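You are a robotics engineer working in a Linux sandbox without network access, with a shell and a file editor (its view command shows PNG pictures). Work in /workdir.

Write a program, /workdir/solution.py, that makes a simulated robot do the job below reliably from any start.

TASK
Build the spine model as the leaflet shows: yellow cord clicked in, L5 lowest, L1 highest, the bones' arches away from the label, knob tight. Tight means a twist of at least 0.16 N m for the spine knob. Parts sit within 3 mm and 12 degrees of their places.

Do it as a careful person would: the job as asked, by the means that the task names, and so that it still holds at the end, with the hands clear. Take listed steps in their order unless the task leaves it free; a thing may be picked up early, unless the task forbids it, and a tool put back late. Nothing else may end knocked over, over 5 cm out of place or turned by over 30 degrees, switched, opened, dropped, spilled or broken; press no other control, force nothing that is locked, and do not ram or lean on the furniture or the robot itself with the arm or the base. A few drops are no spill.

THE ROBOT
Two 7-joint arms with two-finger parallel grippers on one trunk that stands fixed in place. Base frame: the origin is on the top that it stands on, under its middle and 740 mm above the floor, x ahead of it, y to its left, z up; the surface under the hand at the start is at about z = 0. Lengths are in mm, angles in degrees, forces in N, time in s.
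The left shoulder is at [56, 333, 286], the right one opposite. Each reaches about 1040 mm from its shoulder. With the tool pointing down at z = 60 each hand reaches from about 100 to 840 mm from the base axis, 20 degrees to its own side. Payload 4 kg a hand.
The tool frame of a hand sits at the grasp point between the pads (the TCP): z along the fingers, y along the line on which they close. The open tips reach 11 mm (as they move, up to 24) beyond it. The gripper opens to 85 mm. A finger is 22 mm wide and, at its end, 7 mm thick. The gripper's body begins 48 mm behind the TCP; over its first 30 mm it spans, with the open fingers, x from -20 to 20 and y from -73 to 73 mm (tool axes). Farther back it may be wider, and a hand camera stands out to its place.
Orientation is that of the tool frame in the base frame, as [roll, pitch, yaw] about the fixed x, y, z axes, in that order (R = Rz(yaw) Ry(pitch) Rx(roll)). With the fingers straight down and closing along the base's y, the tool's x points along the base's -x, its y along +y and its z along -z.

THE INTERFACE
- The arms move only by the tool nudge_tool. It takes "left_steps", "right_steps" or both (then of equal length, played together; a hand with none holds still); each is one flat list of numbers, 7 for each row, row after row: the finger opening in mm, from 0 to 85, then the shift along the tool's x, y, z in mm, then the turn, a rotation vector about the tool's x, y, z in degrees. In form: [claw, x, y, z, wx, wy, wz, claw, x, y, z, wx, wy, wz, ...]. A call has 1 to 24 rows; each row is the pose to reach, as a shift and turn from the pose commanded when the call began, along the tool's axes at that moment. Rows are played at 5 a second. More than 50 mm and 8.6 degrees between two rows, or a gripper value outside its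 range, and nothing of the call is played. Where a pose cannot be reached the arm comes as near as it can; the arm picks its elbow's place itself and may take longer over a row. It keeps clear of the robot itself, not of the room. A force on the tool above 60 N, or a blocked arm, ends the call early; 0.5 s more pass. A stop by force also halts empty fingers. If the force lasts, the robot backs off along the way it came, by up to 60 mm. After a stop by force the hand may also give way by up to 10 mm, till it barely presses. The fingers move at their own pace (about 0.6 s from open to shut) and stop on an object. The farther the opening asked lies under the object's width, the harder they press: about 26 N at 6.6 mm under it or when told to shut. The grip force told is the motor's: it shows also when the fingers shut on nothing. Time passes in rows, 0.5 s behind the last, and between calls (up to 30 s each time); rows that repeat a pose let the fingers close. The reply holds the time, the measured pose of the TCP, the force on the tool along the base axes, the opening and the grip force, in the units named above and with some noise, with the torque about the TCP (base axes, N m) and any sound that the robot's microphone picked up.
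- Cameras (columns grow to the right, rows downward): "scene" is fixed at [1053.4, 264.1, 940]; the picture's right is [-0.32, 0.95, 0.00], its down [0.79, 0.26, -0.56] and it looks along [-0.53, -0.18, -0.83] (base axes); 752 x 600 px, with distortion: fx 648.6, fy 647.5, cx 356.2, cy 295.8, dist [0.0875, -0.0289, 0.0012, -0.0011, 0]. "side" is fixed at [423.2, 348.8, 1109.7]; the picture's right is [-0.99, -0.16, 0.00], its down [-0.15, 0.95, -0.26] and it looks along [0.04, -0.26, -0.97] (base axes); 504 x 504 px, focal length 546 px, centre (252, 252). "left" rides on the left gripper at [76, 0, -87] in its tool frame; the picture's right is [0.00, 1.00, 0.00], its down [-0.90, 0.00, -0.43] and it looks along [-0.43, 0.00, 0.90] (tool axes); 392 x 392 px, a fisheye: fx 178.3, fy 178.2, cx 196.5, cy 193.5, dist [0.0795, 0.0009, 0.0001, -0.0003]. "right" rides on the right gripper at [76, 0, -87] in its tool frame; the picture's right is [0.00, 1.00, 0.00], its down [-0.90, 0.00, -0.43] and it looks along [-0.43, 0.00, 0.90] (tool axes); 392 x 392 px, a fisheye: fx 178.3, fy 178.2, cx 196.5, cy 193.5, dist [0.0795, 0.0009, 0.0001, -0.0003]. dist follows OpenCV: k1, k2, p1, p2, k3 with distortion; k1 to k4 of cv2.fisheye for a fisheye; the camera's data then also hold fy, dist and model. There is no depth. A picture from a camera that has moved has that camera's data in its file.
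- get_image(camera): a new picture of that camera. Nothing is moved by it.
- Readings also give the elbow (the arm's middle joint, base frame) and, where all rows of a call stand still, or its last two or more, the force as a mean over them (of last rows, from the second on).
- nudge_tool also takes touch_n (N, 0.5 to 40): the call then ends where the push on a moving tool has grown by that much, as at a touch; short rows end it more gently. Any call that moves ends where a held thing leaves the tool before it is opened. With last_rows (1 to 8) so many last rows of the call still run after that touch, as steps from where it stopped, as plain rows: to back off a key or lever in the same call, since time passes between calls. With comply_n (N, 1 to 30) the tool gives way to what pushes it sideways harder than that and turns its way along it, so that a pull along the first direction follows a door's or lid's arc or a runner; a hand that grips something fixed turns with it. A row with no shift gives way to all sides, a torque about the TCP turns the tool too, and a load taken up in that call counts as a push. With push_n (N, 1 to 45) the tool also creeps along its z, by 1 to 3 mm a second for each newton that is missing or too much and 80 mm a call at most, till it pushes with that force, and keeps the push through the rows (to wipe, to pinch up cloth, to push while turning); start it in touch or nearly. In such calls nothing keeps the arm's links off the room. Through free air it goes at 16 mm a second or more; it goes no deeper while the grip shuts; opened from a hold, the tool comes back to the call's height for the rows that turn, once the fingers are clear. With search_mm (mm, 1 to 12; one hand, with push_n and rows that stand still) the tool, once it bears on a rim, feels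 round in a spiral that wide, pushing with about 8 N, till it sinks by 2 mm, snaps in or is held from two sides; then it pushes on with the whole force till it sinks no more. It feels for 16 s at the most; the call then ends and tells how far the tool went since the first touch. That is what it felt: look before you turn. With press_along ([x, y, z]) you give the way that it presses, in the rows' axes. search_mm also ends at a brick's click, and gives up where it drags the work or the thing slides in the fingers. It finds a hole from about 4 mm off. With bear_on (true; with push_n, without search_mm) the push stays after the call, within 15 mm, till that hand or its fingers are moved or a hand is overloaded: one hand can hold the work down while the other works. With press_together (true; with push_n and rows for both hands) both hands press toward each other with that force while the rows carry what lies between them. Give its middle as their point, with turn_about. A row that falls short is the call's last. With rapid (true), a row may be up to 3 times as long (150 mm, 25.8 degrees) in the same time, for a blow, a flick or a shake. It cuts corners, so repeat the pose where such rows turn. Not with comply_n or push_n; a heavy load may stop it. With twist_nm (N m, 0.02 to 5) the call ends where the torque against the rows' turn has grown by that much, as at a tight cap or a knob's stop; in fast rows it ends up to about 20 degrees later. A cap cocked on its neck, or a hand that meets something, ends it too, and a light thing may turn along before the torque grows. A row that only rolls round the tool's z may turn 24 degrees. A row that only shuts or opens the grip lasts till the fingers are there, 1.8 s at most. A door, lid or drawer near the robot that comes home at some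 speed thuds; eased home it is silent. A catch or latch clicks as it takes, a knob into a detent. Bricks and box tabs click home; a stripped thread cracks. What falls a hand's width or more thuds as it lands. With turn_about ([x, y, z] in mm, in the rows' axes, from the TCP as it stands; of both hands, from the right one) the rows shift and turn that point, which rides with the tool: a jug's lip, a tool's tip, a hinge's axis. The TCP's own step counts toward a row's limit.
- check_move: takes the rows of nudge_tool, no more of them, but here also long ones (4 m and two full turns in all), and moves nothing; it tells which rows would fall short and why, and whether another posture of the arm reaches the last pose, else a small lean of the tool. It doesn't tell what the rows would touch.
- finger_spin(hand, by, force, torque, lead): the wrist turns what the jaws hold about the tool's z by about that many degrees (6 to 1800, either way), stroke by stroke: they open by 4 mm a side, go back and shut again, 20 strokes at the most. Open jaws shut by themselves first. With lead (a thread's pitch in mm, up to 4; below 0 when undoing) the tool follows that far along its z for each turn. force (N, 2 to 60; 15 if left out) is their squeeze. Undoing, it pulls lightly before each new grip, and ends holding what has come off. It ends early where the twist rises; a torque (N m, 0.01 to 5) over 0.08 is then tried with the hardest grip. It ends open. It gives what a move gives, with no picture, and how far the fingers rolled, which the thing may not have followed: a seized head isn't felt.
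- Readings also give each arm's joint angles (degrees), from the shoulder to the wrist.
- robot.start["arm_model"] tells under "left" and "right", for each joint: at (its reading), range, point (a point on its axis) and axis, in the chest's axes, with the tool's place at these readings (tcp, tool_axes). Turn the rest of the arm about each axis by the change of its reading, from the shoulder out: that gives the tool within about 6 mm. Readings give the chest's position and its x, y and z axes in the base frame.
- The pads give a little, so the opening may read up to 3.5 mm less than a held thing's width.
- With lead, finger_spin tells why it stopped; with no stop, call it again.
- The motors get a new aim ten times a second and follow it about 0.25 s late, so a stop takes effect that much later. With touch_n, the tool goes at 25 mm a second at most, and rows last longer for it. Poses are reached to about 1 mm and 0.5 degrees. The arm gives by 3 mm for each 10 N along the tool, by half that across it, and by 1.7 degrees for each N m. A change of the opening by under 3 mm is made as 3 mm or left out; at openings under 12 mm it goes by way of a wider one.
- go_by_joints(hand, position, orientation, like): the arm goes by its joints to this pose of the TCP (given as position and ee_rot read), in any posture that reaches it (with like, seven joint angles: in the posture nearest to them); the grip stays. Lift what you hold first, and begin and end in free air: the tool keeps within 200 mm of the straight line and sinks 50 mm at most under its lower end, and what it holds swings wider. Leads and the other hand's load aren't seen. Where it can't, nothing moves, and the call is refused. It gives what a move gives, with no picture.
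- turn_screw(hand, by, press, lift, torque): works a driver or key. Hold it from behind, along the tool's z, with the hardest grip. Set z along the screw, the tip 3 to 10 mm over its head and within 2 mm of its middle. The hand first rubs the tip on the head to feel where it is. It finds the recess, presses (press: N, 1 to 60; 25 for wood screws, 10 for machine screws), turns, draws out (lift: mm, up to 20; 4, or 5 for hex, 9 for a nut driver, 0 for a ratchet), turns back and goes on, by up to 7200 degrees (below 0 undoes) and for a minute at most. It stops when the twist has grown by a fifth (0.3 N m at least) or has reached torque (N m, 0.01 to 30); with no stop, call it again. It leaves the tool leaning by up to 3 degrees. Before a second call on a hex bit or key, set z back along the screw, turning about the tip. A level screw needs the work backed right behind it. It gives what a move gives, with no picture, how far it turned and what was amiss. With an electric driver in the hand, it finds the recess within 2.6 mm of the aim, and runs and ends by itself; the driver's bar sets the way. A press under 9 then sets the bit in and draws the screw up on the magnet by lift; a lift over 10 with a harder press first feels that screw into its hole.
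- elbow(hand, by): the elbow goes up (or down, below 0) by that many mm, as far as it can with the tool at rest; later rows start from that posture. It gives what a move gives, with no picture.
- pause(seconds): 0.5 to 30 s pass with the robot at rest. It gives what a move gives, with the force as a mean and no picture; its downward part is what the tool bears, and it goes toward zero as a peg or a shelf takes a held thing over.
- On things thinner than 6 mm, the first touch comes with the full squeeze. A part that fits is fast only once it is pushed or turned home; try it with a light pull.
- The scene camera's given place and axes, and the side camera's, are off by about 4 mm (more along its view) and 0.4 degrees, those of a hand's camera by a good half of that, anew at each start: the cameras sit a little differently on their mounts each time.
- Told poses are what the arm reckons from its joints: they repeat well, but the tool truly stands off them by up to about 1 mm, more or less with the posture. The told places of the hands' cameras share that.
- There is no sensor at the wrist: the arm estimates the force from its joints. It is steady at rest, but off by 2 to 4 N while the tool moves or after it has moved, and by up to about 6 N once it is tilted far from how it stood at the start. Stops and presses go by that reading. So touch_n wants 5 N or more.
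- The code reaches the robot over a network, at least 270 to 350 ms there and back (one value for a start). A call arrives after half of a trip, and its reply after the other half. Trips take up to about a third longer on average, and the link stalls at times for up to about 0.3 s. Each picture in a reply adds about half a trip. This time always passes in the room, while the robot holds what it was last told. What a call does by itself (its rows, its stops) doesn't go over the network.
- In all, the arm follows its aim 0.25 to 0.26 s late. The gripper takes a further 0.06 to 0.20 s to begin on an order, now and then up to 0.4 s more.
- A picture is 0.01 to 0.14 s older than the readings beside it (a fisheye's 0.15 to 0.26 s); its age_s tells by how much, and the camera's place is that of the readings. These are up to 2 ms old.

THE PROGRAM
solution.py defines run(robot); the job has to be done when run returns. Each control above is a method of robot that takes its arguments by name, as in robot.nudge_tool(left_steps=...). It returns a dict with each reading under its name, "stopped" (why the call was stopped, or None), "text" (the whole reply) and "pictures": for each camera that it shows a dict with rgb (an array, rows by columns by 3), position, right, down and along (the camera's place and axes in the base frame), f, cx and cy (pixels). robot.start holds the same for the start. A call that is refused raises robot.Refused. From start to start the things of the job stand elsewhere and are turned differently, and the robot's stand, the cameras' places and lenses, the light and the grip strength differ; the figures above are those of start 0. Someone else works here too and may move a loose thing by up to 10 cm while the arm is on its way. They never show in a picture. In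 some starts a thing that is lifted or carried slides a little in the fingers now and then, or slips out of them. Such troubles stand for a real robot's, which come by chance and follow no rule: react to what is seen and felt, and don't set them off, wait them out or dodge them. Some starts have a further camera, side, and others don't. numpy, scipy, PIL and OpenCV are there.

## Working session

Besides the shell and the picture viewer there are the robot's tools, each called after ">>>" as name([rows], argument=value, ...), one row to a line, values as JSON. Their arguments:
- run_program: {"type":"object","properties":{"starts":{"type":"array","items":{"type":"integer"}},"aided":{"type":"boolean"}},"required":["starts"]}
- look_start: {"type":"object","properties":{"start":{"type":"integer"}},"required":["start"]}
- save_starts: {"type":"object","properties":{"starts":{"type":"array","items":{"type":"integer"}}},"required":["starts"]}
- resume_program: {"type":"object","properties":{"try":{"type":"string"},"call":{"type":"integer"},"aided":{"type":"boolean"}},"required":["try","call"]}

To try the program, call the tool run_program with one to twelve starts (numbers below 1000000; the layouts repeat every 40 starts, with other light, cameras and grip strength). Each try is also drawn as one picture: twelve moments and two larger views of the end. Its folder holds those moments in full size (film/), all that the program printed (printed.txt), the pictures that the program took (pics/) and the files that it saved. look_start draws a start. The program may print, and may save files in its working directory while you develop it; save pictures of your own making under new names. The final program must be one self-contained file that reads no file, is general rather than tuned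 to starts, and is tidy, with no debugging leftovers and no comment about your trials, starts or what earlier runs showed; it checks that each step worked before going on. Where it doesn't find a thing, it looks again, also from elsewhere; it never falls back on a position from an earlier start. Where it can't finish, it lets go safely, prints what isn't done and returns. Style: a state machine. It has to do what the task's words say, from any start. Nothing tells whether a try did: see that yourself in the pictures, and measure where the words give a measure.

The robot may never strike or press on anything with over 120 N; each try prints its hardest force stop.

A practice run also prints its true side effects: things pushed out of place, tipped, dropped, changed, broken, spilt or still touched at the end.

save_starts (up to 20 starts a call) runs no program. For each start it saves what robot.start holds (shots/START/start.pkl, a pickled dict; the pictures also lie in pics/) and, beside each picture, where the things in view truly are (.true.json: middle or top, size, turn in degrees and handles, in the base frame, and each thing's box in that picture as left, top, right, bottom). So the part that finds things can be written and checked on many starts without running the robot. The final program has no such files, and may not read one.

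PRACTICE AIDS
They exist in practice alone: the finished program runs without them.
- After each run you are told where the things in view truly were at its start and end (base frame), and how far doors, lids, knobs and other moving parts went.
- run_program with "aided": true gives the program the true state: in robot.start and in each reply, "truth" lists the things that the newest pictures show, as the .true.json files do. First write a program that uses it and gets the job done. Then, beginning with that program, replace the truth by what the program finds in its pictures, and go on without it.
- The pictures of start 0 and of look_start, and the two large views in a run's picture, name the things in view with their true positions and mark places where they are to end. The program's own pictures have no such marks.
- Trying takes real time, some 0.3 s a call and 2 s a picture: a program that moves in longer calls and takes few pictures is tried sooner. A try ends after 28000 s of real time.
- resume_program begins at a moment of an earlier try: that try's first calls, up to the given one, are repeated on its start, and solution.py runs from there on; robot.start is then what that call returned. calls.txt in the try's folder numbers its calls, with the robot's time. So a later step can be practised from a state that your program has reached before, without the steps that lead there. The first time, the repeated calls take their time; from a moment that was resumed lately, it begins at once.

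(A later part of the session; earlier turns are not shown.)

```bash
cd /workdir; cat src/70_job.py | head -420
```

```text
SURVEY_POSES = [Pose([290, 170, 330], 180), Pose([240, -120, 330], 180), Pose([500, 40, 330], 180),
                Pose([650, 100, 305], 165, -25), Pose([420, -50, 330], 90)]
FURTHER_POSES = [Pose([330, -60, 330], 0), Pose([400, 230, 330], 0), Pose([430, 220, 330], 270),
                 Pose([660, 250, 320], 180, -30), Pose([560, -30, 330], 140, -20)]
OFFSETS = [(0, 0), (0, 0), (0, 1), (0, -1), (1.8, 0), (-1.8, 0), (0, 2), (0, -2), (2, 1.3), (-2, -1.3), (2, -1.3), (-2, 1.3)]
WIGGLES = [(0, 0, 0), (0, 0.8, 0), (0, -0.8, 0), (0, 0, 4), (0, 0, -4), (1.2, 0, 0), (-1.2, 0, 0)]
LOWEST_HAND = 198.0
TWIST = 0.25
PATIENCE = 8


class State(Enum):
    UNFOLD = auto()
    SURVEY = auto()
    CHOOSE = auto()
    CALIBRATE = auto()
    APPROACH = auto()
    PICK = auto()
    CARRY = auto()
    SET_DOWN = auto()
    THREAD = auto()
    PLUG_IN = auto()
    TIGHTEN = auto()
    CHECK = auto()
    RECOVER = auto()
    GIVE_UP = auto()
    FINISH = auto()
    END = auto()


class Job:
    """The state machine. Each state is the method of its name, which returns the next state."""

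    def __init__(self, robot):
        self.robot = robot
        self.arms = [Arm(robot, "left"), Arm(robot, "right")]
        self.layout = Layout()
        self.plan = self.hold = self.failed = None
        self.setbacks = self.choices = 0
        self.reviewed = self.tight = False

    def run(self):
        state = State.UNFOLD
        while state is not State.END:
            try:
                state = getattr(self, state.name.lower())()
            except (Setback, self.robot.Refused) as setback:
                print(f"Setback in {state.name.lower()}: {setback}.")
                self.setbacks, self.failed = self.setbacks + 1, state
                if state in (State.GIVE_UP, State.FINISH):
                    state = State.FINISH if state is State.GIVE_UP else State.END
                else:
                    state = State.RECOVER if self.setbacks <= PATIENCE else State.GIVE_UP

    # States

    def unfold(self):
        """Brings both arms into their working posture, the right one out of the way."""
        left, right = self.arms
        for arm in self.arms:
            arm.move(line(arm.pose, arm.pose.level(HIGH_Z)))
        right.unfold(right.parking)
        right.parked = True
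        left.unfold(SURVEY_POSES[0].level(HIGH_Z))
        return State.SURVEY

    def survey(self):
        """Looks over the whole table, and from further places while something is missing."""
        layout, arm = self.layout, self.use(self.arms[0])
        wanted, pictures, stand = STEPS[len(layout.built):], [], None
        for pose in SURVEY_POSES + FURTHER_POSES:
            arm.travel(arm.wound(pose), opening=85)
            pictures.append(arm.look())
            if len(pictures) >= len(SURVEY_POSES):
                stand = stand or find_stand(pictures, layout.stand)
                layout.loose = find_parts(pictures, wanted, stand) if stand else []
                if stand and len(layout.loose) == len(wanted):
                    break
        if stand is None:
            raise Setback("the stand and its label are not to be seen")
        score, leaflet = find_leaflet(pictures)
        layout.stand, layout.leaflet = stand, leaflet if score > 0.55 else layout.leaflet
        layout.block = next((thing.place for thing in layout.loose if thing.shape is CORD), layout.block)
        layout.bare = ndimage.binary_erosion(table_chart(pictures, "wood") > 0.6, iterations=14)
        note('survey', len(pictures), layout.stand.p, layout.stand.yaw, 'leaflet', score, leaflet.p, leaflet.yaw, [(t.shape.name, t.centre()[:2]) for t in layout.loose])  # DEV
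        return State.CHOOSE

    def choose(self):
        """Takes the leaflet's next part, and finds an arm, a grip and a way for it."""
        layout = self.layout
        if len(layout.built) == len(STEPS):
            return State.FINISH
        shape = STEPS[len(layout.built)]
        things = [thing for thing in layout.loose if thing.shape is shape]
        self.choices += 1
        if self.choices > 2 * PATIENCE:
            raise Setback(f"no headway with the {shape.name}")
        self.arm.rise()
        for plan in options(layout, self.arms, things):
            way_in = plan.way_in(layout)
            if way_in and self.use(plan.arm).can(way_in):
                for plan.way_out in plan.ways_out(layout, self.arms, plan.grasp.moved(LIFT * UP)):
                    if plan.arm.can(way_in + plan.way_out):
                        self.plan = plan
                        note('plan', shape.name, plan.arm.name, 'fetch' * plan.fetch, plan.grip.point, plan.grip.yaw, plan.grip.tilt, plan.grasp.p, plan.arm.roll(plan.grasp), plan.way_out[-1].p, plan.arm.roll(plan.way_out[-1]), sum(q.p[2] > 290 for q in plan.way_out), len(plan.way_out))  # DEV
                        return State.APPROACH if plan.arm.calibrated else State.CALIBRATE
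            note('  rejected', shape.name, plan.arm.name, plan.fetch, plan.grip.yaw, plan.grip.tilt, bool(way_in), plan.arm.roll(plan.grasp))  # DEV
        raise Setback(f"the {shape.name} is {'out of reach' if things else 'not to be seen'}")

    def calibrate(self):
        """Finds how the camera sits on the hand, from pictures of the same things from several sides."""
        layout, arm, pictures = self.layout, self.arm, []
        poses = next((poses for poses in close_views(layout, arm) if arm.can(arm.route(arm.pose, poses[0]) + poses)), [])
        if poses:
            arm.travel(arm.above(poses[0]), opening=85)
            pictures.append(arm.look())
            if not self.undisturbed(pictures[0], poses[0].p):
                return State.SURVEY
            for pose in poses + [arm.above(poses[-1])]:
                arm.move(line(arm.pose, pose))
                pictures.append(arm.look())
        for roll in (30, 150, 270):
            pose = arm.above(Pose(layout.stand.p, bearing(layout.stand.p - arm.shoulder) + arm.sign * roll))
            if arm.can(arm.route(arm.pose, pose)):
                arm.travel(pose, opening=85)
                pictures.append(arm.look())
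        stand = Thing(STAND, layout.stand)
        arm.mount = find_mount(pictures, [stand] + [thing for thing in layout.loose if thing.shape is not CORD], arm.mount)
        arm.calibrated, layout.stand = True, stand.place
        return State.CHOOSE

    def approach(self):
        """Goes to the part, looking on the way whether all is still where it was."""
        plan, arm, thing = self.plan, self.arm, self.plan.thing
        hover = plan.grasp.back(HOVER)
        arm.travel(arm.above(hover), opening=85)
        if not self.undisturbed(arm.look(), thing.centre()):
            return State.SURVEY
        arm.move(line(arm.pose, hover))
        picture = arm.look()
        fit = measure(picture, thing)
        if fit is None:
            raise Setback(f"the {thing.shape.name} is not where it was")
        if thing.shape in VERTEBRAE:
            levels = [shape for shape in VERTEBRAE if shape not in self.layout.built]
            if min(levels, key=lambda shape: colour_misfit(picture, shape, fit.place)) is not thing.shape:
                raise Setback(f"this is not the {thing.shape.name}")
        shift = apart(fit.place.p, thing.place.p)
        turned = wrap(fit.place.yaw - thing.place.yaw, thing.shape.period) if thing.shape.period else 0.0
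        note('near', thing.shape.name, fit.place.p - thing.place.p, turned, fit.share)  # DEV
        thing.place = Place(fit.place.p, thing.place.yaw + turned)
        clear = hand_gap(plan.grasp, plan.grip.opening, self.layout.obstacles(thing)) > -2
        return State.PICK if clear and shift < 8 and abs(turned) < 10 and abs(plan.grasp.yaw - hover.yaw) < 20 else State.CHOOSE

    def pick(self):
        """Closes on the part and lifts it."""
        plan, arm, thing = self.plan, self.arm, self.plan.thing
        grasp = plan.grasp
        above = grasp.back(HOVER - 2)
        self.layout.failed_grasps.append(grasp)
        arm.follow(line(arm.pose, above, 5) + [above] + line(above, grasp, 5), opening=plan.grip.opening, touch_n=9)
        if np.linalg.norm(arm.measured()[0] - grasp.p) > 3:
            raise Setback(f"the hand met something at the {thing.shape.name}")
        width = arm.grip(0)
        note('grip', thing.shape.name, width, arm.measured()[0] - grasp.p)  # DEV
        if not plan.grip.holds(width):
            raise Setback(f"the grip on the {thing.shape.name} is {width:.1f} mm wide")
        self.layout.failed_grasps.pop()
        self.hold = thing.place.within(*arm.measured())
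        self.hold.p[1] = thing.place.within(grasp.p, grasp.R).p[1]
        self.bring(line(arm.pose, grasp.moved(LIFT * UP), 15))
        return State.CARRY

    def carry(self):
        plan = self.plan
        self.bring(line(self.arm.pose, plan.way_out[1]) + plan.way_out[2:])
        if plan.fetch:
            return State.SET_DOWN
        return State.PLUG_IN if plan.thing.shape is CORD else State.THREAD

    def set_down(self):
        """Puts the held part on the table."""
        plan, arm = self.plan, self.arm
        arm.go(arm.pose.moved((0.5 - LIFT) * UP), step=5, touch_n=8)
        self.check_grip()
        place = self.held()
        if place.p[2] > 14 and self.setbacks <= PATIENCE:
            self.layout.bare &= np.linalg.norm(TABLE - at(place.p, 0), axis=2) > 100
            raise Setback(f"something is in the way of setting the {plan.thing.shape.name} down")
        self.let_go(plan.grip.opening)
        plan.thing.place = Place(at(place.p, 0), place.yaw)
        arm.move(line(arm.pose, arm.pose.back(HOVER)))
        note('down', place.p, place.yaw)  # DEV
        return State.CHOOSE

    def thread(self):
        """Brings the part's hole over the stud and lowers it, trying a little aside where it lands on the stud."""
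        arm, shape = self.arm, self.plan.thing.shape
        for x, y in OFFSETS:
            self.sight()
            stand, yaw = self.layout.stand, self.held().yaw
            target = Place(stand([x, y, 0]), yaw - (wrap(yaw - stand.yaw, shape.period) if shape.period else 0.0))
            self.bring(line(arm.pose, self.aim(target, OVER_STUD - 5), 15))
            foot = self.lower(target, STAND.stud_top - 10, step=2, touch=7)
            note('stud', shape.name, (x, y), stand.R.T @ (self.held().p - stand.p), arm.read('force'))  # DEV
            if foot > STAND.stud_top - 2.5:
                self.hold.p[2] += foot - STAND.stud_top
            elif shape is KNOB:
                return State.TIGHTEN
            elif self.slide_on(target):
                self.let_go(self.plan.grip.width + 10)
                return State.CHECK
            self.raise_to(OVER_STUD)
        raise Setback(f"the {shape.name} does not go onto the rod")

    def plug_in(self):
        """Pushes the cord into the sacrum's socket until it snaps in."""
        layout, arm = self.layout, self.arm
        for x, y in OFFSETS:
            beside = layout.stand(SACRUM.socket + [18, 6, 0])
            self.bring(line(arm.pose, arm.pose.moved(at(beside - self.held().p, 0)), 20))
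            sacrum = Fit(self.sight(), SACRUM, layout.on_stand(STAND.height), ON_TABLE * [[0.2], [0.2], [0.5]])
            target = Place(sacrum.place(SACRUM.socket + [x, y, 0]), self.held().yaw)
            note('socket', target.p - layout.stand(SACRUM.socket), sacrum.share, wrap(sacrum.place.yaw - layout.stand.yaw))  # DEV
            self.bring(line(arm.pose, self.aim(target, SOCKET_TOP + 10), 15))
            foot = self.lower(target, CORD_SEAT - 2, step=2, touch=8)
            note('cord', (x, y), self.held().p - at(target.p, 0), arm.read('force'))  # DEV
            if foot < SOCKET_TOP - 5:
                arm.go(arm.pose.moved(-14 * UP), step=1, touch_n=24)
                note('push', self.held().p - at(target.p, 0), arm.read('force'))  # DEV
                if "snap" in arm.reply["text"]:
                    self.let_go(30)
                    return State.CHECK
            self.raise_to(SOCKET_TOP + 16)
        raise Setback("the cord does not snap in")

    def tighten(self):
        """Spins the knob down the stud until the twist is reached twice running."""
        arm, rises = self.arm, 0
        if self.hold is None:
            grip = self.plan.grip
            facing = arm.pose.yaw - grip.yaw - self.layout.stand.yaw
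            arm.travel(arm.wound(grip.pose(self.layout.on_stand(OVER_STUD, turned=facing))), opening=grip.opening)
            arm.go(arm.pose.moved((KNOB_START - OVER_STUD) * UP), step=4, touch_n=8)
        self.hold = None
        for _ in range(8):
            stop = arm.spin(40 if rises else 1800, lead=1, torque=TWIST, force=15)["stopped"] or ""
            note('spin', arm.reply.get('fingers rolled'), stop, arm.measured()[0], arm.read('ft_torque'))  # DEV
            if "nothing" in stop:
                break
            rises = rises + 1 if "twist" in stop else 0
            if rises == 2:
                self.tight = True
                return State.CHECK
        raise Setback("the knob does not get tight")

    def check(self):
        """Looks whether the part has come to rest in its place."""
        layout, arm, thing = self.layout, self.arm, self.plan.thing
        arm.rise()
        for turned in (0, 70, 70):
            yaw = arm.pose.yaw + arm.sign * turned * (1 if arm.roll(arm.pose) < 150 else -1)
            arm.travel(arm.above(Pose(layout.stand.p - 50 * heading(yaw), yaw)), opening=85)
            if is_seated(arm.look(), thing.shape, layout.next_place()):
                if thing.shape is KNOB and not self.tight:
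                    return State.TIGHTEN
                layout.loose.remove(thing)
                layout.built.append(thing.shape)
                self.setbacks, self.choices, self.reviewed = 0, 0, False
                return State.CHOOSE
        raise Setback(f"the {thing.shape.name} is not in its place")

    def recover(self):
        """Gets the hand free, setting down what it still holds, and starts over with a fresh look."""
        if self.find_room():
            return State.CARRY
        return State.CHECK if self.failed in (State.THREAD, State.TIGHTEN) else State.SURVEY

    def give_up(self):
        if self.find_room():
            self.carry()
            self.set_down()
        return State.FINISH

    def finish(self):
        left = ", ".join(shape.name for shape in STEPS[len(self.layout.built):])
        print(f"Not done: {left}." if left else "The spine model is built.")
        self.arm.rise()
        self.arm.park()
        return State.END

    # Moving and holding

    def use(self, arm):
        """Gives the table to this arm."""
        for other in self.arms:
            if other is not arm:
                other.park()
        self.arm = arm
        return arm

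    def held(self):
        return self.hold.carried(*self.arm.measured())

    def aim(self, target, z):
        """The tool pose that has the held part upright over the target, with its foot at z."""
        pose = pose_like(np.zeros(3), target.R @ self.hold.R.T, self.arm.pose.yaw)
        return pose.moved(at(target.p, z) - pose.R @ self.hold.p)

    def bring(self, path):
        arrived = self.arm.follow(path)
        self.check_grip()
        if not arrived:
            raise Setback(f"the {self.plan.thing.shape.name} did not get where it was sent")

    def lower(self, target, z, step, touch):
        """Lowers the held part until its foot is at z or it touches. Returns the foot's height."""
        foot = self.held().p[2]
        self.arm.follow(line(self.arm.pose, self.aim(target, foot), step)
                        + line(self.aim(target, foot), self.aim(target, z), step), touch_n=touch)
        self.check_grip()
        return self.held().p[2]

    def raise_to(self, z):
        self.bring(line(self.arm.pose, self.arm.pose.moved((z - self.held().p[2]) * UP), 8))

    def slide_on(self, target):
        """Takes a part that is on the stud down the rod as far as the hand can go, with a wiggle where it catches."""
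        depth = max(self.layout.seat() + 0.5, LOWEST_HAND - self.arm.measured()[0][2] + self.held().p[2])
        for x, y, turned in WIGGLES:
            foot = self.lower(Place(target([x, y, 0]), target.yaw + turned), depth, step=4, touch=10)
            note('rod', (x, y, turned), target.R.T @ (self.held().p - target.p), depth, self.arm.read('force'))  # DEV
            if foot < max(depth + 2, STAND.shoulder - 8):
                return True
            self.raise_to(foot + 4)
        return False

    def check_grip(self):
        if not self.plan.grip.holds(self.arm.width()) or "left the tool" in self.arm.reply["text"]:
            self.hold = None
            raise Setback(f"the {self.plan.thing.shape.name} has slipped from the fingers")

    def let_go(self, opening):
        self.arm.grip(opening)
        self.hold = None

    def find_room(self):
        """Raises the hand. Where it holds a part, plans a way to a free spot for it and returns True."""
        arm, plan = self.arm, self.plan
        if self.hold is None:
            if arm.opening == 0 and arm.width() > 1:
                arm.grip(min(arm.width() + 10, 85))
            arm.rise()
            return False
        arm.rise()
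        self.check_grip()
        plan.fetch = True
        for plan.way_out in plan.ways_out(self.layout, self.arms, arm.pose):
            if arm.can(plan.way_out):
                return True
        plan.way_out = [arm.pose] + arm.route(arm.pose, plan.grasp.moved(LIFT * UP))
        return True

    # Looking

    def sight(self):
        """Measures the stand, and how the part lies in the fingers, in one picture."""
        arm, layout, shape = self.arm, self.layout, self.plan.thing.shape
        picture = arm.look()
        stand, confirmed = measure_stand(picture, layout.stand)
        if stand is None:
            raise Setback("the stand is not where it was")
        if confirmed or apart(stand.p, layout.stand.p) > 1.5:
            layout.stand = stand
        p, R = arm.measured()
        self.hold = measure_hold(picture, shape, self.held(), p, R)
        return picture

    def undisturbed(self, picture, spot):
        """Whether the tall things, and all things near the spot, are still where they were seen."""
        layout = self.layout
        for thing in [] if self.reviewed else layout.loose + [Thing(STAND, layout.stand)]:
            centre, tall = thing.centre(), layout.obstacles(thing)
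            if apart(centre, spot) < (330 if thing.shape in (STAND, CORD) else 200) and shows(picture, thing.shape, centre):
                hidden = point_gap(np.linspace(centre, picture.position, 30), tall[tall[:, 2] > 60]) < 12
                if (thing.shape is STAND or not hidden) and measure(picture, thing) is None:
                    print(f"The {thing.shape.name} seems to have been moved.")
                    note('MOVED', thing.shape.name, centre)  # DEV
                    self.reviewed = True
                    return False
        return True


def run(robot):
    Job(robot).run()
```

```bash
cd /workdir; cat src/20_picture.py src/30_fit.py src/40_shapes.py src/45_measures.py
```

```text
def ramp(values, none, full):
    return np.clip((values - none) / (full - none), 0, 1)


class Picture:
    """A hand camera's picture, with its lens, its corrected mount and colours relative to the table."""

    def __init__(self, data, mount, opening=85.0):
        self.data, self.opening = data, opening
        self.rgb = np.asarray(data["rgb"], np.float32)
        self.focal = np.array([data["f"], data.get("fy", data["f"])])
        self.centre = np.array([data["cx"], data["cy"]])
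        self.remount(mount)
        pixels = np.dstack(np.meshgrid(np.arange(self.rgb.shape[1]), np.arange(self.rgb.shape[0])))
        du, dv = np.moveaxis(pixels - self.centre, 2, 0)
        past_fingers = (dv < 5 + 0.2 * opening) | ((np.abs(du) < 0.66 * opening) & (dv < 1.2 * opening))
        self.clear = ndimage.binary_erosion(self.rgb.max(2) > 6, iterations=3) & past_fingers
        rays = self.rays(pixels)
        ground = self.position - rays * (self.position[2] / np.minimum(rays[..., 2:], -0.05))
        on_table = self.clear & (np.abs(ground[..., 0] - 520) < 520) & (np.abs(ground[..., 1]) < 340)
        smooth = cv2.GaussianBlur(self.rgb, (0, 0), 0.6)
        log = np.log(smooth + 6)
        colour = np.dstack([log[..., 0] - log[..., 1], log[..., 2] - log[..., 1], log[..., 1]])
        sample = colour[on_table if on_table.sum() > 500 else self.clear]
        warmth = sample[:, 0] - sample[:, 1]
        table = np.median(sample[warmth > np.percentile(warmth, 90) - 0.2], axis=0)
        self.brightness = float(np.exp(table[2]))
        self.red, self.blue, light = np.moveaxis(colour - table, 2, 0).astype(np.float32)
        cool = self.blue - self.red
        bright = ramp(light, 0.0, np.clip(0.6 * np.log(261 / self.brightness), 0.05, 0.2))
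        clipped_blue = ramp(smooth[..., 2], 225, 245) * ramp(smooth[..., 2] - smooth[..., 0], 8, 24)
        self.looks = {
            "wood": ramp(cool, 0.3, 0.15) * ramp(cool, -0.3, -0.18),
            "pale": ramp(cool, 0.12, 0.28) * bright,
            "blue": np.maximum(ramp(cool, 0.38, 0.56), clipped_blue) * bright,
            "dark": ramp(cool, 0.12, 0.26) * ramp(light, 0.22, 0.02),
            "cream": ramp(cool, 0.45, 0.35) * ramp(light, -0.05, 0.2),
            "brass": ramp(cool, 0.35, 0.15),
            "yellow": ramp(self.blue, -0.12, -0.3),
            "dull": ramp(light, 0.3, 0.0),
        }

    def remount(self, mount):
        axes = np.array([self.data["right"], self.data["down"], self.data["along"]]).T
        self.position = self.data["position"] + axes @ mount[:3]
        self.axes = axes @ Rotation.from_rotvec(mount[3:], degrees=True).as_matrix()

    def bend(self, angle):
        k = self.data["dist"]
        a2 = angle * angle
        return angle * (1 + a2 * (k[0] + a2 * (k[1] + a2 * (k[2] + a2 * k[3]))))

    def project(self, points):
        d = (points - self.position) @ self.axes
        r = np.hypot(d[..., 0], d[..., 1]) + 1e-9
        return self.centre + self.focal * d[..., :2] * (self.bend(np.arctan2(r, d[..., 2])) / r)[..., None]

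    def rays(self, pixels):
        d = (np.asarray(pixels, float) - self.centre) / self.focal
        r = np.hypot(d[..., 0], d[..., 1]) + 1e-9
        angles = np.linspace(0, 1.6, 400)
        angle = np.interp(r, self.bend(angles), angles)
        return np.concatenate([d * (np.sin(angle) / r)[..., None], np.cos(angle)[..., None]], -1) @ self.axes.T

    def sample(self, image, points):
        uv = self.project(points)
        return ndimage.map_coordinates(image, [uv[..., 1], uv[..., 0]], order=1)

    def sees(self, points):
        return self.sample(self.clear.astype(np.float32), points) > 0.99

    def steepness(self, point):
        """1 for a point straight under the camera, 0 for one level with it."""
        d = self.position - point
        return float(d[2] / np.linalg.norm(d))


class Place:
    """Where a part is: the foot of its hole and its orientation."""

    def __init__(self, p, yaw=0.0, R=None):
        self.p = np.array(p, float)
        self.R = turn("z", yaw) if R is None else R
        self.yaw = bearing(self.R[:, 0] - np.cross(UP, self.R[:, 1]))
        self.lean = float(np.degrees(np.arccos(np.clip(self.R[2, 2], -1, 1))))

    def __call__(self, local):
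        return self.p + np.asarray(local, float) @ self.R.T

    def within(self, p, R):
        """This place in the frame (p, R)."""
        return Place((self.p - p) @ R, R=R.T @ self.R)

    def carried(self, p, R):
        """This place, given in the frame (p, R), in the base frame."""
        return Place(p + R @ self.p, R=R @ self.R)

    def moved(self, motion, pivot=None):
        """Shifted by motion[:3] and turned about the pivot by the rotation vector motion[3:]."""
        pivot = self.p if pivot is None else pivot
        spin = Rotation.from_rotvec(motion[3:], degrees=True).as_matrix()
        return Place(pivot + motion[:3] + spin @ (self.p - pivot), R=spin @ self.R)


ON_TABLE = np.eye(6)[[0, 1, 5]] * [[4.0], [4.0], [5.0]]
AS_GRIPPED = np.diag([2.0, 0.8, 0.01, 0.01, 0.01, 3.0])
AS_SLID = np.diag([3.0, 0.8, 3.0, 0.3, 6.0, 3.0])
AS_SWUNG = np.diag([0.5, 0.8, 0.01, 0.5, 4.0, 0.01])


def find_edges(picture, image, points, normals, tangents, reach):
    """Looks along each normal for the place where the image falls most steeply."""
    start = picture.project(points)
    along = picture.project(points + 0.3 * tangents) - start
    across = np.stack([along[:, 1], -along[:, 0]], 1)
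    across /= np.linalg.norm(across, axis=1, keepdims=True) + 1e-9
    outward = picture.project(points + 0.3 * normals) - start
    across *= np.where((across * outward).sum(1) < 0, -1, 1)[:, None]
    steps = np.arange(-reach - 1.5, reach + 1.51, 0.25)
    uv = start[:, None] + steps[:, None] * across[:, None]
    profile = ndimage.map_coordinates(image, [uv[..., 1], uv[..., 0]], order=1, mode="nearest")
    fall = np.maximum(-4 * ndimage.gaussian_filter1d(profile, 1.5, axis=1, order=1, mode="nearest"), 0)
    best = np.argmax(fall * np.exp(-0.5 * (steps / reach) ** 2) * (np.abs(steps) <= reach), axis=1)
    strength = fall[np.arange(len(best)), best]
    near = np.abs(steps - steps[best][:, None]) <= 1.5
    mass = near * np.maximum(fall - 0.55 * strength[:, None], 0) + 1e-9
    offset = (mass * steps).sum(1) / mass.sum(1)
    return start + offset[:, None] * across, across, strength


class Fit:
    """Moves a shape until its outline lies on a picture's edges.

    Each of the freedoms is a motion of the size that is to be expected.
    share tells how much of the outline ends up on an edge."""

    def __init__(self, picture, shape, place, freedoms=ON_TABLE, reaches=(3.5, 2.5, 1.5), pivot=None):
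        self.picture = picture
        image, held = shape.image(picture), pivot is not None
        x = np.zeros(len(freedoms) + 1)

        def misses(y):
            return self.misses(place.moved(y[:-1] @ freedoms, pivot), 0.1 * y[-1])

        for reach in reaches:
            now = place.moved(x[:-1] @ freedoms, pivot)
            self.local, normals, tangents = shape.outline(now.R.T @ (picture.position - now.p), held)
            self.edge, self.across, strength = find_edges(picture, image, now(self.local), normals @ now.R.T,
                                                          tangents @ now.R.T, reach)
            points = now(self.local)
            shown = shape.off_pads(picture, points) if held else shape.shown(picture, points, normals @ now.R.T)
            firm = shown * np.clip(strength / (0.08 * picture.brightness) - 0.25, 0, 1)
            for _ in range(3):
                miss = misses(x)
                slope = np.stack([(misses(x + 0.01 * e) - miss) / 0.01 for e in np.eye(len(x))], 1)
                self.weight = firm / (1 + (miss / (0.3 * reach)) ** 2)
                x -= np.linalg.solve(slope.T @ (self.weight[:, None] * slope) + 0.2 * np.eye(len(x)),
                                     slope.T @ (self.weight * miss) + 0.2 * x)
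        self.place, self.swell = place.moved(x[:-1] @ freedoms, pivot), 0.1 * x[-1]
        self.share = float(np.sum((np.abs(misses(x)) < 0.7) & (firm > 0.2)) / (shown.sum() if held else len(shown)))

    def misses(self, place, swell):
        return ((self.picture.project(place(self.local)) - self.edge) * self.across).sum(1) + swell


def agree(groups, mount=None):
    """One place on the table for each group of fits; given a camera mount, that is solved for too."""
    def misses(x):
        rows = [x[:6] / [3, 3, 3, 0.4, 0.4, 0.4] * 0.5, 0.1 * x[6:]]
        for fits, y in zip(groups, x[6:].reshape(-1, 4)):
            place = fits[0].place.moved(y[:3] @ ON_TABLE)
            for fit in fits:
                if mount is not None:
                    fit.picture.remount(x[:6])
                rows.append(np.sqrt(fit.weight) * fit.misses(place, y[3]))
        return np.concatenate(rows)

    x = np.zeros(6 + 4 * len(groups))
    x[:6] = 0 if mount is None else mount
    x = least_squares(misses, x, loss="soft_l1", f_scale=0.4, diff_step=None, max_nfev=25).x
    scatter = float(np.median(np.abs(misses(x)[len(x):])))
    return [fits[0].place.moved(y[:3] @ ON_TABLE) for fits, y in zip(groups, x[6:].reshape(-1, 4))], x[:6], scatter


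def oval(width, depth, z=0.0, y=0.0, power=2.4, count=16):
    """Points and outward normals of a level, rounded oval."""
    t = (np.arange(count) + 0.5) * 2 * np.pi / count
    half = np.array([width, depth]) / 2
    xy = half * d / (np.abs(d) ** power).sum(1, keepdims=True) ** (1 / power)
    normal = np.sign(xy) * np.abs(xy / half) ** (power - 1) / half
    normal /= np.linalg.norm(normal, axis=1, keepdims=True)
    return np.c_[xy + [0, y], np.full(count, z)], np.c_[normal, np.zeros(count)]


def ring(*args, **options):
    return oval(*args, **options)[0]


def circle(diameter, z=0.0, count=16):
    return ring(diameter, diameter, z, power=2, count=count)


def oblong(width, depth, z, y=0.0, count=7):
    """Points and outward normals on the sides of a level rectangle."""
    rows = []
    for side in (-1, 1):
        rows += [(t * width, y + side * depth / 2, z, 0, side, 0) for t in np.linspace(-0.35, 0.35, count)]
        rows += [(side * width / 2, y + t * depth, z, side, 0, 0) for t in np.linspace(-0.25, 0.25, 5)]
    return np.array(rows, float)[:, :3], np.array(rows, float)[:, 3:]


def mirrored(*points):
    return np.array([(side * x, y, z) for x, y, z in points for side in (-1, 1)], float)


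def column(low, high):
    return np.arange(low, high + 1, 7.0)[:, None] * UP


def silhouette(eye, upper, lower):
    """The outermost points of two level ovals as seen from the eye, and which of them face away from it."""
    flat = [eye + (points - eye) * eye[2] / (eye[2] - points[:, 2:]) for points, _ in (upper, lower)]
    outer = ((flat[0] - flat[1]) * upper[1]).sum(1, keepdims=True) > 0
    points, normals = np.where(outer, upper[0], lower[0]), np.where(outer, upper[1], lower[1])
    return points, normals, ((eye - points) * normals).sum(1) < 0.08 * eye[2]


class Shape:
    """A kind of thing. Its origin is under its hole and its local +y is its back.

    probes: (look, weight, points) by which it is known; around: points of the table beside it;
    solid: points that the hand has to keep clear of; period: the turn after which it looks the same."""

    period = 360.0
    middle = np.zeros(3)

    def image(self, picture):
        return picture.rgb[..., 2]

    def shown(self, picture, points, normals):
        return picture.sees(points)

    def off_pads(self, picture, points):
        """Which points of a held outline lie clear of the pads, whose shade shifts the edge."""
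        return np.abs((points - picture.data["position"]) @ picture.data["right"]) < 0.41 * picture.opening

    def hole(self):
        points, normals = oblong(10.6, 7.6, self.height)
        return points, -normals

    def outline(self, eye, held):
        points, normals = (np.concatenate(side) for side in zip(*self.edges(eye, held)))
        return points, normals, np.cross(UP, normals)


class Disc(Shape):
    name, height, radius, period = "disc", 9.0, 25.0, 180.0
    probes = [("blue", 1.0, ring(35, 21, 9))]
    around = ring(60, 44)
    solid = np.r_[ring(49, 33, 9, count=24), ring(25, 16, 9, count=8)]

    def edges(self, eye, held):
        points, normals, far = silhouette(eye, *(oval(48.8, 32.7, z, power=2.45, count=48) for z in (9, 0)))
        return [(points[far | held], normals[far | held]), self.hole()]


class Vertebra(Shape):
    height, radius = 24.0, 48.0
    middle = np.array([0.0, 25.0, 0.0])
    around = np.r_[np.roll(ring(68, 48), -7, axis=0)[:10],
                   mirrored((35, 15, 0), (33, 44, 0), (22, 56, 0), (14, 66, 0))]
    arch = np.r_[mirrored((13, 22, 20), (13, 30, 20), (7, 40, 20), (22, 27, 20), (18, 38, 26)),
                 [[0, 46, 18], [0, 52, 18]]]
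    probes = [("pale", 1.0, ring(34, 22, 24, count=12)), ("pale", 1.2, arch),
              ("dull", 0.3, np.array([[0.0, 27.0, 20.0]]))]

    def __init__(self, level, span, tip_colour):
        self.name, self.tip_colour = f"L{level}", np.array(tip_colour)
        self.width, self.depth = 41.1 + 2.9 * level, 31.0 + level
        self.tips = np.r_[mirrored((span - 5, 30, 20)), [[0, 63, 14]]]
        self.solid = np.r_[ring(self.width, self.depth, 24, count=24), ring(25, 16, 24, count=8), self.arch + 3 * UP,
                           mirrored((span, 31, 22), (span - 7, 30, 22), (28, 28, 22), (4, 60, 20)), [[0, 68, 18]]]

    def edges(self, eye, held):
        points, normals, far = silhouette(eye, *(oval(self.width, self.depth, z, power=2.35, count=48)
                                                 for z in (24, 0)))
        front, canal = points[:, 1] < 0.25 * self.depth, np.abs(points[:, 0]) < 7
        free = (front & (far | held)) | (canal & far)
        return [(points[free], normals[free]), self.hole()]


class Sacrum(Shape):
    name, height, radius = "sacrum", 36.0, 45.0
    middle = np.array([0.0, 11.0, 0.0])
    socket = np.array([0.0, 28.0, 36.0])
    probes = [("pale", 1.0, np.r_[ring(72, 46, 36, 11, count=20), mirrored((18, 11, 36))]),
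              ("pale", 0.2, np.array([[0.0, -8.0, 36.0], [0.0, 19.0, 36.0]])),
              ("dull", 0.2, np.array([[0.0, 0.0, 36.0], [0.0, 29.0, 36.0]]))]
    around = ring(104, 72, 0, 11)
    solid = np.r_[ring(89, 56, 33, 11, count=32), ring(45, 28, 36, 11, count=10)]

    def edges(self, eye, held):
        points, normals, far = silhouette(eye, oval(80, 55.4, 36, 11.2, 2.5, 48), oval(89, 55.4, 30.5, 11.2, 2.5, 48))
        rim, outward = oval(12, 12, power=2, count=20)
        return [(points[far], normals[far]), self.hole(), (rim + self.socket, -outward)]


class Knob(Shape):
    name, height, radius, period = "knob", 15.0, 15.0, 0.0
    probes = [("dark", 1.0, circle(20, 15, 12)), ("brass", 0.3, circle(7, 15, 6))]
    around = circle(42)
    solid = circle(30, 15)

    def image(self, picture):
        return picture.rgb[..., 0] + 0.5 * (picture.rgb[..., 1] - picture.rgb[..., 2])

    def edges(self, eye, held):
        points, normals, far = silhouette(eye, *(oval(29, 29, z, power=2, count=24) for z in (15, 0)))
        bore, outward = oval(6.3, 6.3, 15, power=2, count=10)
        return [oval(10.8, 10.8, 15, power=2, count=20), (bore, -outward), (points[far | held], -normals[far | held])]


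class Stand(Shape):
    name, height, radius = "stand", 20.0, 62.0
    stud_top, shoulder = 242.0, 218.0
    probes = [("dark", 1.0, np.r_[circle(104, 20)[:10], circle(56, 20, 8)]),
              ("cream", 0.5, mirrored((6, -43, 20), (14, -43, 20), (23, -43, 20)))]
    around = circle(142, 0, 24)
    solid = np.r_[circle(124, 20, 48), circle(95, 20, 24)]

    def image(self, picture):
        return 2 * (picture.rgb[..., 2] - picture.rgb[..., 0])

    def shown(self, picture, points, normals):
        inside = picture.sample(picture.looks["dark"], points - 9 * normals)
        outside = picture.sample(picture.looks["wood"], points + 9 * normals)
        return picture.sees(points) & (inside > 0.4) & (outside > 0.4)

    def edges(self, eye, held):
        return [silhouette(eye, *(oval(124, 124, z, power=2, count=72) for z in (20, 0)))[:2]]


class Label(Shape):
    face = np.array([(x, y, 20.0) for x in range(-24, 25, 8) for y in (-46, -40)])
    around = np.r_[mirrored((5, -54, 20), (14, -53, 20), (33, -42, 20), (8, -32, 20), (22, -32, 20))]

    def image(self, picture):
        return picture.rgb[..., 0]

    def edges(self, eye, held):
        return [oblong(56, 12, 20, -43, count=15)]


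class Cord(Shape):
    name, height, radius, period = "cord", 179.0, 28.0, 0.0
    probes = [("yellow", 1.0, column(40, 170))]
    solid = column(0, 179)
    block = np.r_[circle(56, 26, 24), circle(30, 26, 8)]

    def image(self, picture):
        return 2 * (picture.rgb[..., 1] - picture.rgb[..., 2])

    def off_pads(self, picture, points):
        return points[:, 2] < points[:, 2].min() + 135

    def outline(self, eye, held):
        toward = heading(bearing(eye))
        side = np.cross(UP, toward)
        rows = [(z * UP + 4.5 * s * side, s * side, UP) for z in np.linspace(12 if held else 36, 150, 14)
                for s in (-1, 1)]
        for z, way in [(174.5, -toward)] + [(4.5, toward)] * held:
            view = (z * UP - eye) / np.linalg.norm(z * UP - eye)
            out = way - (way @ view) * view
            for angle in np.radians(np.linspace(-40, 40, 5)):
                normal = np.cos(angle) * out / np.linalg.norm(out) + np.sin(angle) * side
                rows.append((z * UP + 4.5 * normal, normal, np.cross(view, normal)))
        return tuple(np.array(rows).transpose(1, 0, 2))


DISC, SACRUM, KNOB, STAND, LABEL, CORD = Disc(), Sacrum(), Knob(), Stand(), Label(), Cord()
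VERTEBRAE = [Vertebra(5, 44, (0.02, 0.45)), Vertebra(4, 42, (-0.22, 0.42)), Vertebra(3, 45, (-0.33, -0.06)),
             Vertebra(2, 41, (0.04, -0.14)), Vertebra(1, 37, (0.25, 0.11))]
STEPS = [SACRUM, CORD] + [part for vertebra in VERTEBRAE for part in (DISC, vertebra)] + [DISC, KNOB]
LEAFLET = np.array([(x, share * depth, share * 265) for x in np.linspace(-210, 210, 22) for share in np.linspace(0, 1, 16)
                    for depth in ((134, 193) if abs(x) > 205 else (134,))]
                   + [(x, y, z) for x in (-210, 210) for y in range(20, 194, 20) for z in range(0, min(2 * y, 265), 20)])

HOVER = 45.0
LIFT = 45.0
OVER_STUD = STAND.stud_top + 13
SOCKET_TOP = STAND.height + SACRUM.height
CORD_SEAT = 44.0
KNOB_START = 236.5


class Thing:
    def __init__(self, shape, place):
        self.shape, self.place = shape, place

    def centre(self):
        return self.place(self.shape.middle)

    def solid(self, margin):
        return padded(self.place(self.shape.solid), margin)
```

```bash
cd /workdir; cat src/50_find.py; cat devhooks.py; cat build.py
```

```text
CELL = 4.0
TABLE = np.stack(np.broadcast_arrays(np.arange(-40, 1120, CELL)[:, None], np.arange(-380, 381, CELL), 0.0), -1)


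def likeness(picture, shape, spots, yaws):
    """How much each spot and turn looks like the shape, from 0 to 1."""
    turns = np.array([turn("z", yaw) for yaw in yaws])

    def seen(look, local):
        points = spots[:, None, None] + np.einsum("tij,nj->tni", turns, local - shape.middle)
        return picture.sample(picture.looks[look], points)

    inside = sum(share * seen(look, points).mean(-1) for look, share, points in shape.probes)
    beside = np.maximum(seen("wood", shape.around), seen("wood", shape.around + shape.height * UP)).mean(-1)
    return (inside / sum(probe[1] for probe in shape.probes) * beside) ** 1.5


def match(picture, shape, seed, span=12.0):
    """How much the best place near the seed looks like the shape, and that place."""
    centre, yaws = at(seed, 0), np.arange(0, max(shape.period, 1), 15.0)
    for step in (span / 3, span / 9):
        grid = np.arange(-3, 3.1) * step
        spots = np.array([centre + [x, y, 0] for x in grid for y in grid])
        scores = likeness(picture, shape, spots, yaws)
        best = yaws[np.argmax(scores.max(0))]
        turned = wrap(yaws - best, max(shape.period, 1))
        top = np.maximum(scores - scores.max() + 0.04, 0) * (np.abs(turned) < 40)
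        centre, yaw = top.sum(1) @ spots / top.sum(), best + top.sum(0) @ turned / top.sum()
        yaws = yaw + (np.arange(-12, 12.1, 3) if shape.period else np.zeros(1))
    return float(scores.max()), Place(centre - turn("z", yaw) @ shape.middle, yaw)


def shows(picture, shape, spot):
    points = at(spot, shape.height) + circle(2 * shape.radius)
    return picture.steepness(at(spot, 0)) > 0.58 and picture.sees(points).mean() > 0.9


def views_of(pictures, shape, spot):
    """The pictures that show the spot, the steepest view first."""
    return sorted((picture for picture in pictures if shows(picture, shape, spot)),
                  key=lambda picture: -picture.steepness(at(spot, 0)))


def measure(picture, thing, span=9.0):
    """The fit of a thing's outline near its known place, or None where it is not there."""
    shape = thing.shape
    if shape is STAND:
        fit = Fit(picture, STAND, thing.place, ON_TABLE[:2], (5, 3, 1.5))
    elif shape is CORD:
        fit = Fit(picture, CORD, thing.place, ON_TABLE[:2], (6, 3, 1.5))
    else:
        score, place = match(picture, shape, thing.centre(), span)
        if score < 0.35:
            return None
        fit = Fit(picture, shape, place)
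    return fit if fit.share > 0.3 else None


def find_all(pictures, shape):
    """Every place that may hold the shape, as (likeness, place), the likeliest first."""
    seeds, sigma = [], shape.radius / CELL / 2
    for picture in pictures:
        points = TABLE + shape.height * UP
        chart = picture.sample(picture.looks[shape.probes[0][0]], points) * picture.sees(points)
        blobs = ndimage.gaussian_filter(chart, sigma) - ndimage.gaussian_filter(chart, 2.2 * sigma)
        for spot in points[(blobs == ndimage.maximum_filter(blobs, int(3 * sigma))) & (blobs > 0.12)]:
            if shows(picture, shape, spot) and all(apart(spot, other) > 10 for other in seeds):
                seeds.append(spot)
    matches = []
    for seed in seeds:
        pair = [match(picture, shape, seed, 8 + shape.radius / 4) for picture in views_of(pictures, shape, seed)[:2]]
        score, place = max(pair, key=lambda m: m[0])
        matches.append((0.75 * score + 0.25 * min(m[0] for m in pair), place))
    found = []
    for score, place in sorted(matches, key=lambda m: -m[0]):
        if all(apart(place(shape.middle), other(shape.middle)) > shape.radius for _, other in found):
            found.append((score, place))
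    return found


def colour_misfit(picture, shape, place):
    """How far the colour of a vertebra's three tips is from that of the shape."""
    points = place(shape.tips[:, None] + np.r_[circle(5, count=6), circle(10, count=8)])
    colours = np.stack([picture.sample(picture.red, points), picture.sample(picture.blue, points)], -1)
    plain = np.array([-0.08, 0.12])
    way = (shape.tip_colour - plain) / np.linalg.norm(shape.tip_colour - plain)
    along = (colours - plain) @ way
    aside = np.abs((colours - plain) @ [-way[1], way[0]])
    return -float(np.sort(along - 2 * aside, axis=1)[:, -3:].mean())


def find_cord(pictures):
    """How much the likeliest place looks like the cord standing in its block, and that place."""
    def score(spots):
        total, count = 0.0, 0.0
        for picture in pictures:
            shaft, over = spots[..., None, :] + column(42, 178)[::2], spots[..., None, :] + column(200, 214)
            total += (picture.sample(picture.looks["yellow"], shaft) * picture.sees(shaft)).mean(-1)
            total -= 0.3 * picture.sample(picture.looks["yellow"], over).mean(-1)
            count += picture.sees(shaft).mean(-1)
        return total / np.maximum(count, 0.8 * min(len(pictures), 2))

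    spots = TABLE.reshape(-1, 3)
    centre = spots[np.argmax(score(spots))]
    spots = centre + np.array([(x, y, 0) for x in range(-6, 7) for y in range(-6, 7)])
    scores = score(spots)
    return float(scores.max()), Place(at(spots[scores > scores.max() - 0.05].mean(0), 6))


def table_chart(pictures, look):
    """A look as the pictures show it on the table, steep views counting most."""
    total, weights = 0.0, 1e-3
    for picture in pictures:
        weight = picture.sees(TABLE) * (picture.position[2] / np.linalg.norm(TABLE - picture.position, axis=2)) ** 6
        total, weights = total + weight * picture.sample(picture.looks[look], TABLE), weights + weight
    return total / weights


def find_leaflet(pictures):
    """How well the leaflet's front edge shows on the table, and the place of its middle."""
    chart = (table_chart(pictures, "pale") - table_chart(pictures, "wood")).astype(np.float32)
    grid = np.arange(-60, 61) * CELL
    best = (-1.0, None)
    for yaw in np.arange(0, 360, 2.0):
        x, y = (np.add.outer(grid * axis[0], grid * axis[1]) for axis in turn("z", yaw).T[:2])
        face = (np.abs(x) < 208) & (y > 2) & (y < 40)
        table = (np.abs(x) < 235) & (y > -22) & (y < 14) & ((np.abs(x) > 214) | (y < -2))
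        scores = cv2.filter2D(chart, -1, (face / face.sum() - table / table.sum()) / 2, borderType=cv2.BORDER_CONSTANT)
        if scores.max() > best[0]:
            best = (float(scores.max()), Place(TABLE.reshape(-1, 3)[scores.argmax()], yaw))
    return best


def measure_stand(picture, place):
    """The stand's place near the given one, or None, and whether the label has confirmed it."""
    base = measure(picture, Thing(STAND, place))
    if base is None:
        return None, False
    label = Fit(picture, LABEL, base.place, np.r_[ON_TABLE[2:], [[*base.place.R[:, 1], 0, 0, 0]]])
    note('stand', base.place.p, base.share, label.place.p, label.place.yaw, label.share)  # DEV
    return (label.place, True) if label.share > 0.75 else (base.place, False)


def find_stand(pictures, known=None):
    """The stand's place, wherever it is and however it is turned, or None."""
    seeds = [place for score, place in find_all(pictures, STAND)[:2] if score > 0.25]
    for seed in [known] * (known is not None) + seeds:
        for picture in views_of(pictures, STAND, seed.p):
            place, _ = measure_stand(picture, seed)
            if place is not None:
                turned = max((Place(place.p, yaw) for yaw in range(0, 360, 3)), key=lambda q:
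                             picture.sample(picture.looks["cream"], q(LABEL.face)).mean()
                             + picture.sample(picture.looks["dark"], q(LABEL.around)).mean())
                place, confirmed = measure_stand(picture, turned)
                if confirmed:
                    return place
    return None


def measure_hold(picture, shape, place, p, R):
    """The place of a held part in the tool frame (p, R). It counts as level unless it has plainly slid."""
    def fitted(freedoms, start):
        return Fit(picture, shape, start, np.c_[freedoms[:, :3] @ R.T, freedoms[:, 3:] @ R.T], (6, 4, 2.5, 1.5), pivot)

    pivot = p + 14 * R[:, 2]
    freedoms = {CORD: AS_SWUNG, KNOB: AS_GRIPPED}.get(shape, AS_SLID)
    fit = fitted(freedoms, place)
    if fit.share < 0.7:
        slides = product((-4, 0, 4), (-4, 0, 4), (-12, 0, 12)) if freedoms is AS_SLID else product((-5, 5), [0], [0])
        starts = [place.moved(np.r_[R @ [x, 0, z], tilt * R[:, 1]], pivot) for x, z, tilt in slides]
        fit = max([fit] + [fitted(freedoms, start) for start in starts], key=lambda fit: fit.share)
    before, after = place.within(p, R), fit.place.within(p, R)
    tilt = Rotation.from_matrix(after.R @ before.R.T).as_rotvec(degrees=True)[1]
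    note('held', shape.name, fit.share, after.p - before.p, Rotation.from_matrix(after.R @ before.R.T).as_rotvec(degrees=True))  # DEV
    if freedoms is AS_SLID and abs(tilt) < (5.5 if shape is DISC else 2.6) and abs(after.p[2] - before.p[2]) < 2.6:
        fit = max(fitted(AS_GRIPPED, place), fit, key=lambda f: f.share - 0.2 * (f is fit))
    return fit.place.within(p, R)


def find_mount(pictures, things, mount):
    """The camera mount with which the pictures agree on where the things are. Corrects their places too."""
    for _ in range(2):
        fits = {thing: list(filter(None, (measure(picture, thing)
                                          for picture in views_of(pictures, thing.shape, thing.centre()))))
                for thing in things}
        things = sorted((thing for thing in things if len(fits[thing]) > 1), key=lambda thing: -len(fits[thing]))[:7]
        if len(things) < 2:
            raise Setback("too little is in view to check the camera")
        places, mount, scatter = agree([fits[thing] for thing in things], mount)
        for thing, place in zip(things, places):
            thing.place = Place(place.p, thing.place.yaw if thing.shape is STAND else place.yaw)
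        for picture in pictures:
            picture.remount(mount)
    note('mount', mount, scatter, [(t.shape.name, len(fits[t])) for t in things])  # DEV
    if scatter > 0.5:
        raise Setback("the camera's pictures do not agree")
    return mount


def is_seated(picture, shape, place):
    """Whether the picture shows the part at its place on the stand."""
    look, _, points = shape.probes[0]
    image = picture.looks[look] * (1 - picture.looks["blue"] * (shape in VERTEBRAE))
    score = picture.sample(image, place(points)).mean()
    note('seated', shape.name, score, -colour_misfit(picture, shape, place) if shape in VERTEBRAE else '')  # DEV
    return score > 0.65 and colour_misfit(picture, shape, place) < 0 if shape in VERTEBRAE else score > 0.5


def find_parts(pictures, wanted, stand):
    """The wanted parts on the table, as far as the pictures show them."""
    kinds = [shape if shape not in VERTEBRAE else VERTEBRAE[2] for shape in wanted if shape is not CORD]
    candidates = [(score + 0.15 * (kind is SACRUM), Thing(kind, place)) for kind in set(kinds)
                  for score, place in find_all(pictures, kind) if score > 0.42]
    things = []
    for _, thing in sorted(candidates, key=lambda candidate: -candidate[0]):
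        free = all(apart(thing.centre(), other.centre()) > 0.7 * max(thing.shape.radius, other.shape.radius) + 8
                   for other in things)
        if thing.shape in kinds and free and apart(thing.centre(), stand.p) > STAND.radius:
            kinds.remove(thing.shape)
            things.append(thing)
    bones, levels = [thing for thing in things if thing.shape in VERTEBRAE], [s for s in wanted if s in VERTEBRAE]
    misfits = [[np.mean([colour_misfit(picture, shape, bone.place)
                         for picture in views_of(pictures, shape, bone.centre())[:2]] or 0) for shape in levels]
               for bone in bones]
    for bone, level in zip(*linear_sum_assignment(np.reshape(misfits, (len(bones), len(levels))))):
        bones[bone].shape = levels[level]
    if CORD in wanted:
        score, place = find_cord(pictures)
        things += [Thing(CORD, place)] * (score > 0.55)
    return things


import pickle as _pk, traceback as _tb, time as _tm
_LOG, _PICS, _J = [], [], {}


def _f(v):
    if isinstance(v, (float, np.floating)): return f"{v:.2f}" if abs(v) < 10 else f"{v:.1f}"
    if isinstance(v, np.ndarray): return "[" + " ".join(_f(float(x)) for x in v.ravel()) + "]"
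    if isinstance(v, (list, tuple)): return "(" + " ".join(_f(x) for x in v) + ")"
    return str(v)


def note(*a):
    j = _J.get('j')
    t = max(float(x.reply.get('time', 0)) for x in j.arms) if j else 0
    _LOG.append(f"{t:.0f} p{len(_PICS) - 1} " + " ".join(_f(x) for x in a))
    if not j: print(_LOG[-1])
    else: open('log.txt', 'a').write(_LOG[-1] + "\n")


_look = Arm.look
def _look2(self):
    P = _look(self); j = _J['j']
    d = dict(P.data); d['rgb'] = cv2.imencode('.png', np.ascontiguousarray(d['rgb']))[1]
    pl = lambda q: None if q is None else (q.p.copy(), q.R.copy())
    _PICS.append(dict(pic=d, arm=self.name, mount=self.mount.copy(), width=self.width(), pose=self.measured(), state=_J.get('s'),
                      built=len(j.layout.built), stand=pl(j.layout.stand), hold=pl(j.hold), shape=j.plan and j.plan.thing.shape.name,
                      place=j.plan and pl(j.plan.thing.place), loose=[(t.shape.name, pl(t.place)) for t in j.layout.loose]))
    return P
Arm.look = _look2

_follow = Arm.follow
def _follow2(self, *a, **k):
    ok = _follow(self, *a, **k)
    extra = [x for x in self.reply['text'].split('chest axes')[-1].split('\n')[1:] if x and 'changed by as much' not in x]
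    if extra: note('  reply', _J.get('s'), self.measured()[0], self.width(), [x[:150] for x in extra])
    return ok
Arm.follow = _follow2

def _wrap_state(name):
    f = getattr(Job, name)
    def g(self):
        _J['s'] = name
        try: return f(self)
        except (Setback, self.robot.Refused) as e:
            note('SETBACK', name, e); raise
    setattr(Job, name, g)
for _s in State:
    if _s is not State.END: _wrap_state(_s.name.lower())


def run(robot):
    j = _J['j'] = Job(robot); t0 = _tm.time()
    try:
        j.run()
    except Exception:
        print(_tb.format_exc()[-900:]); note(_tb.format_exc())
    note('real', _tm.time() - t0)
    _pk.dump(_PICS, open('pics.pkl', 'wb'))
import glob,sys,re
s=''.join(open(f).read() for f in sorted(glob.glob('/workdir/src/*.py')))
if 'final' in sys.argv:
    s=''.join(l for l in s.splitlines(True) if not l.rstrip().endswith('# DEV'))
else:
    s+=open('/workdir/devhooks.py').read()
open('/workdir/solution.py','w').write(s); compile(s,'solution.py','exec'); print(len(s.splitlines()),'lines')
```

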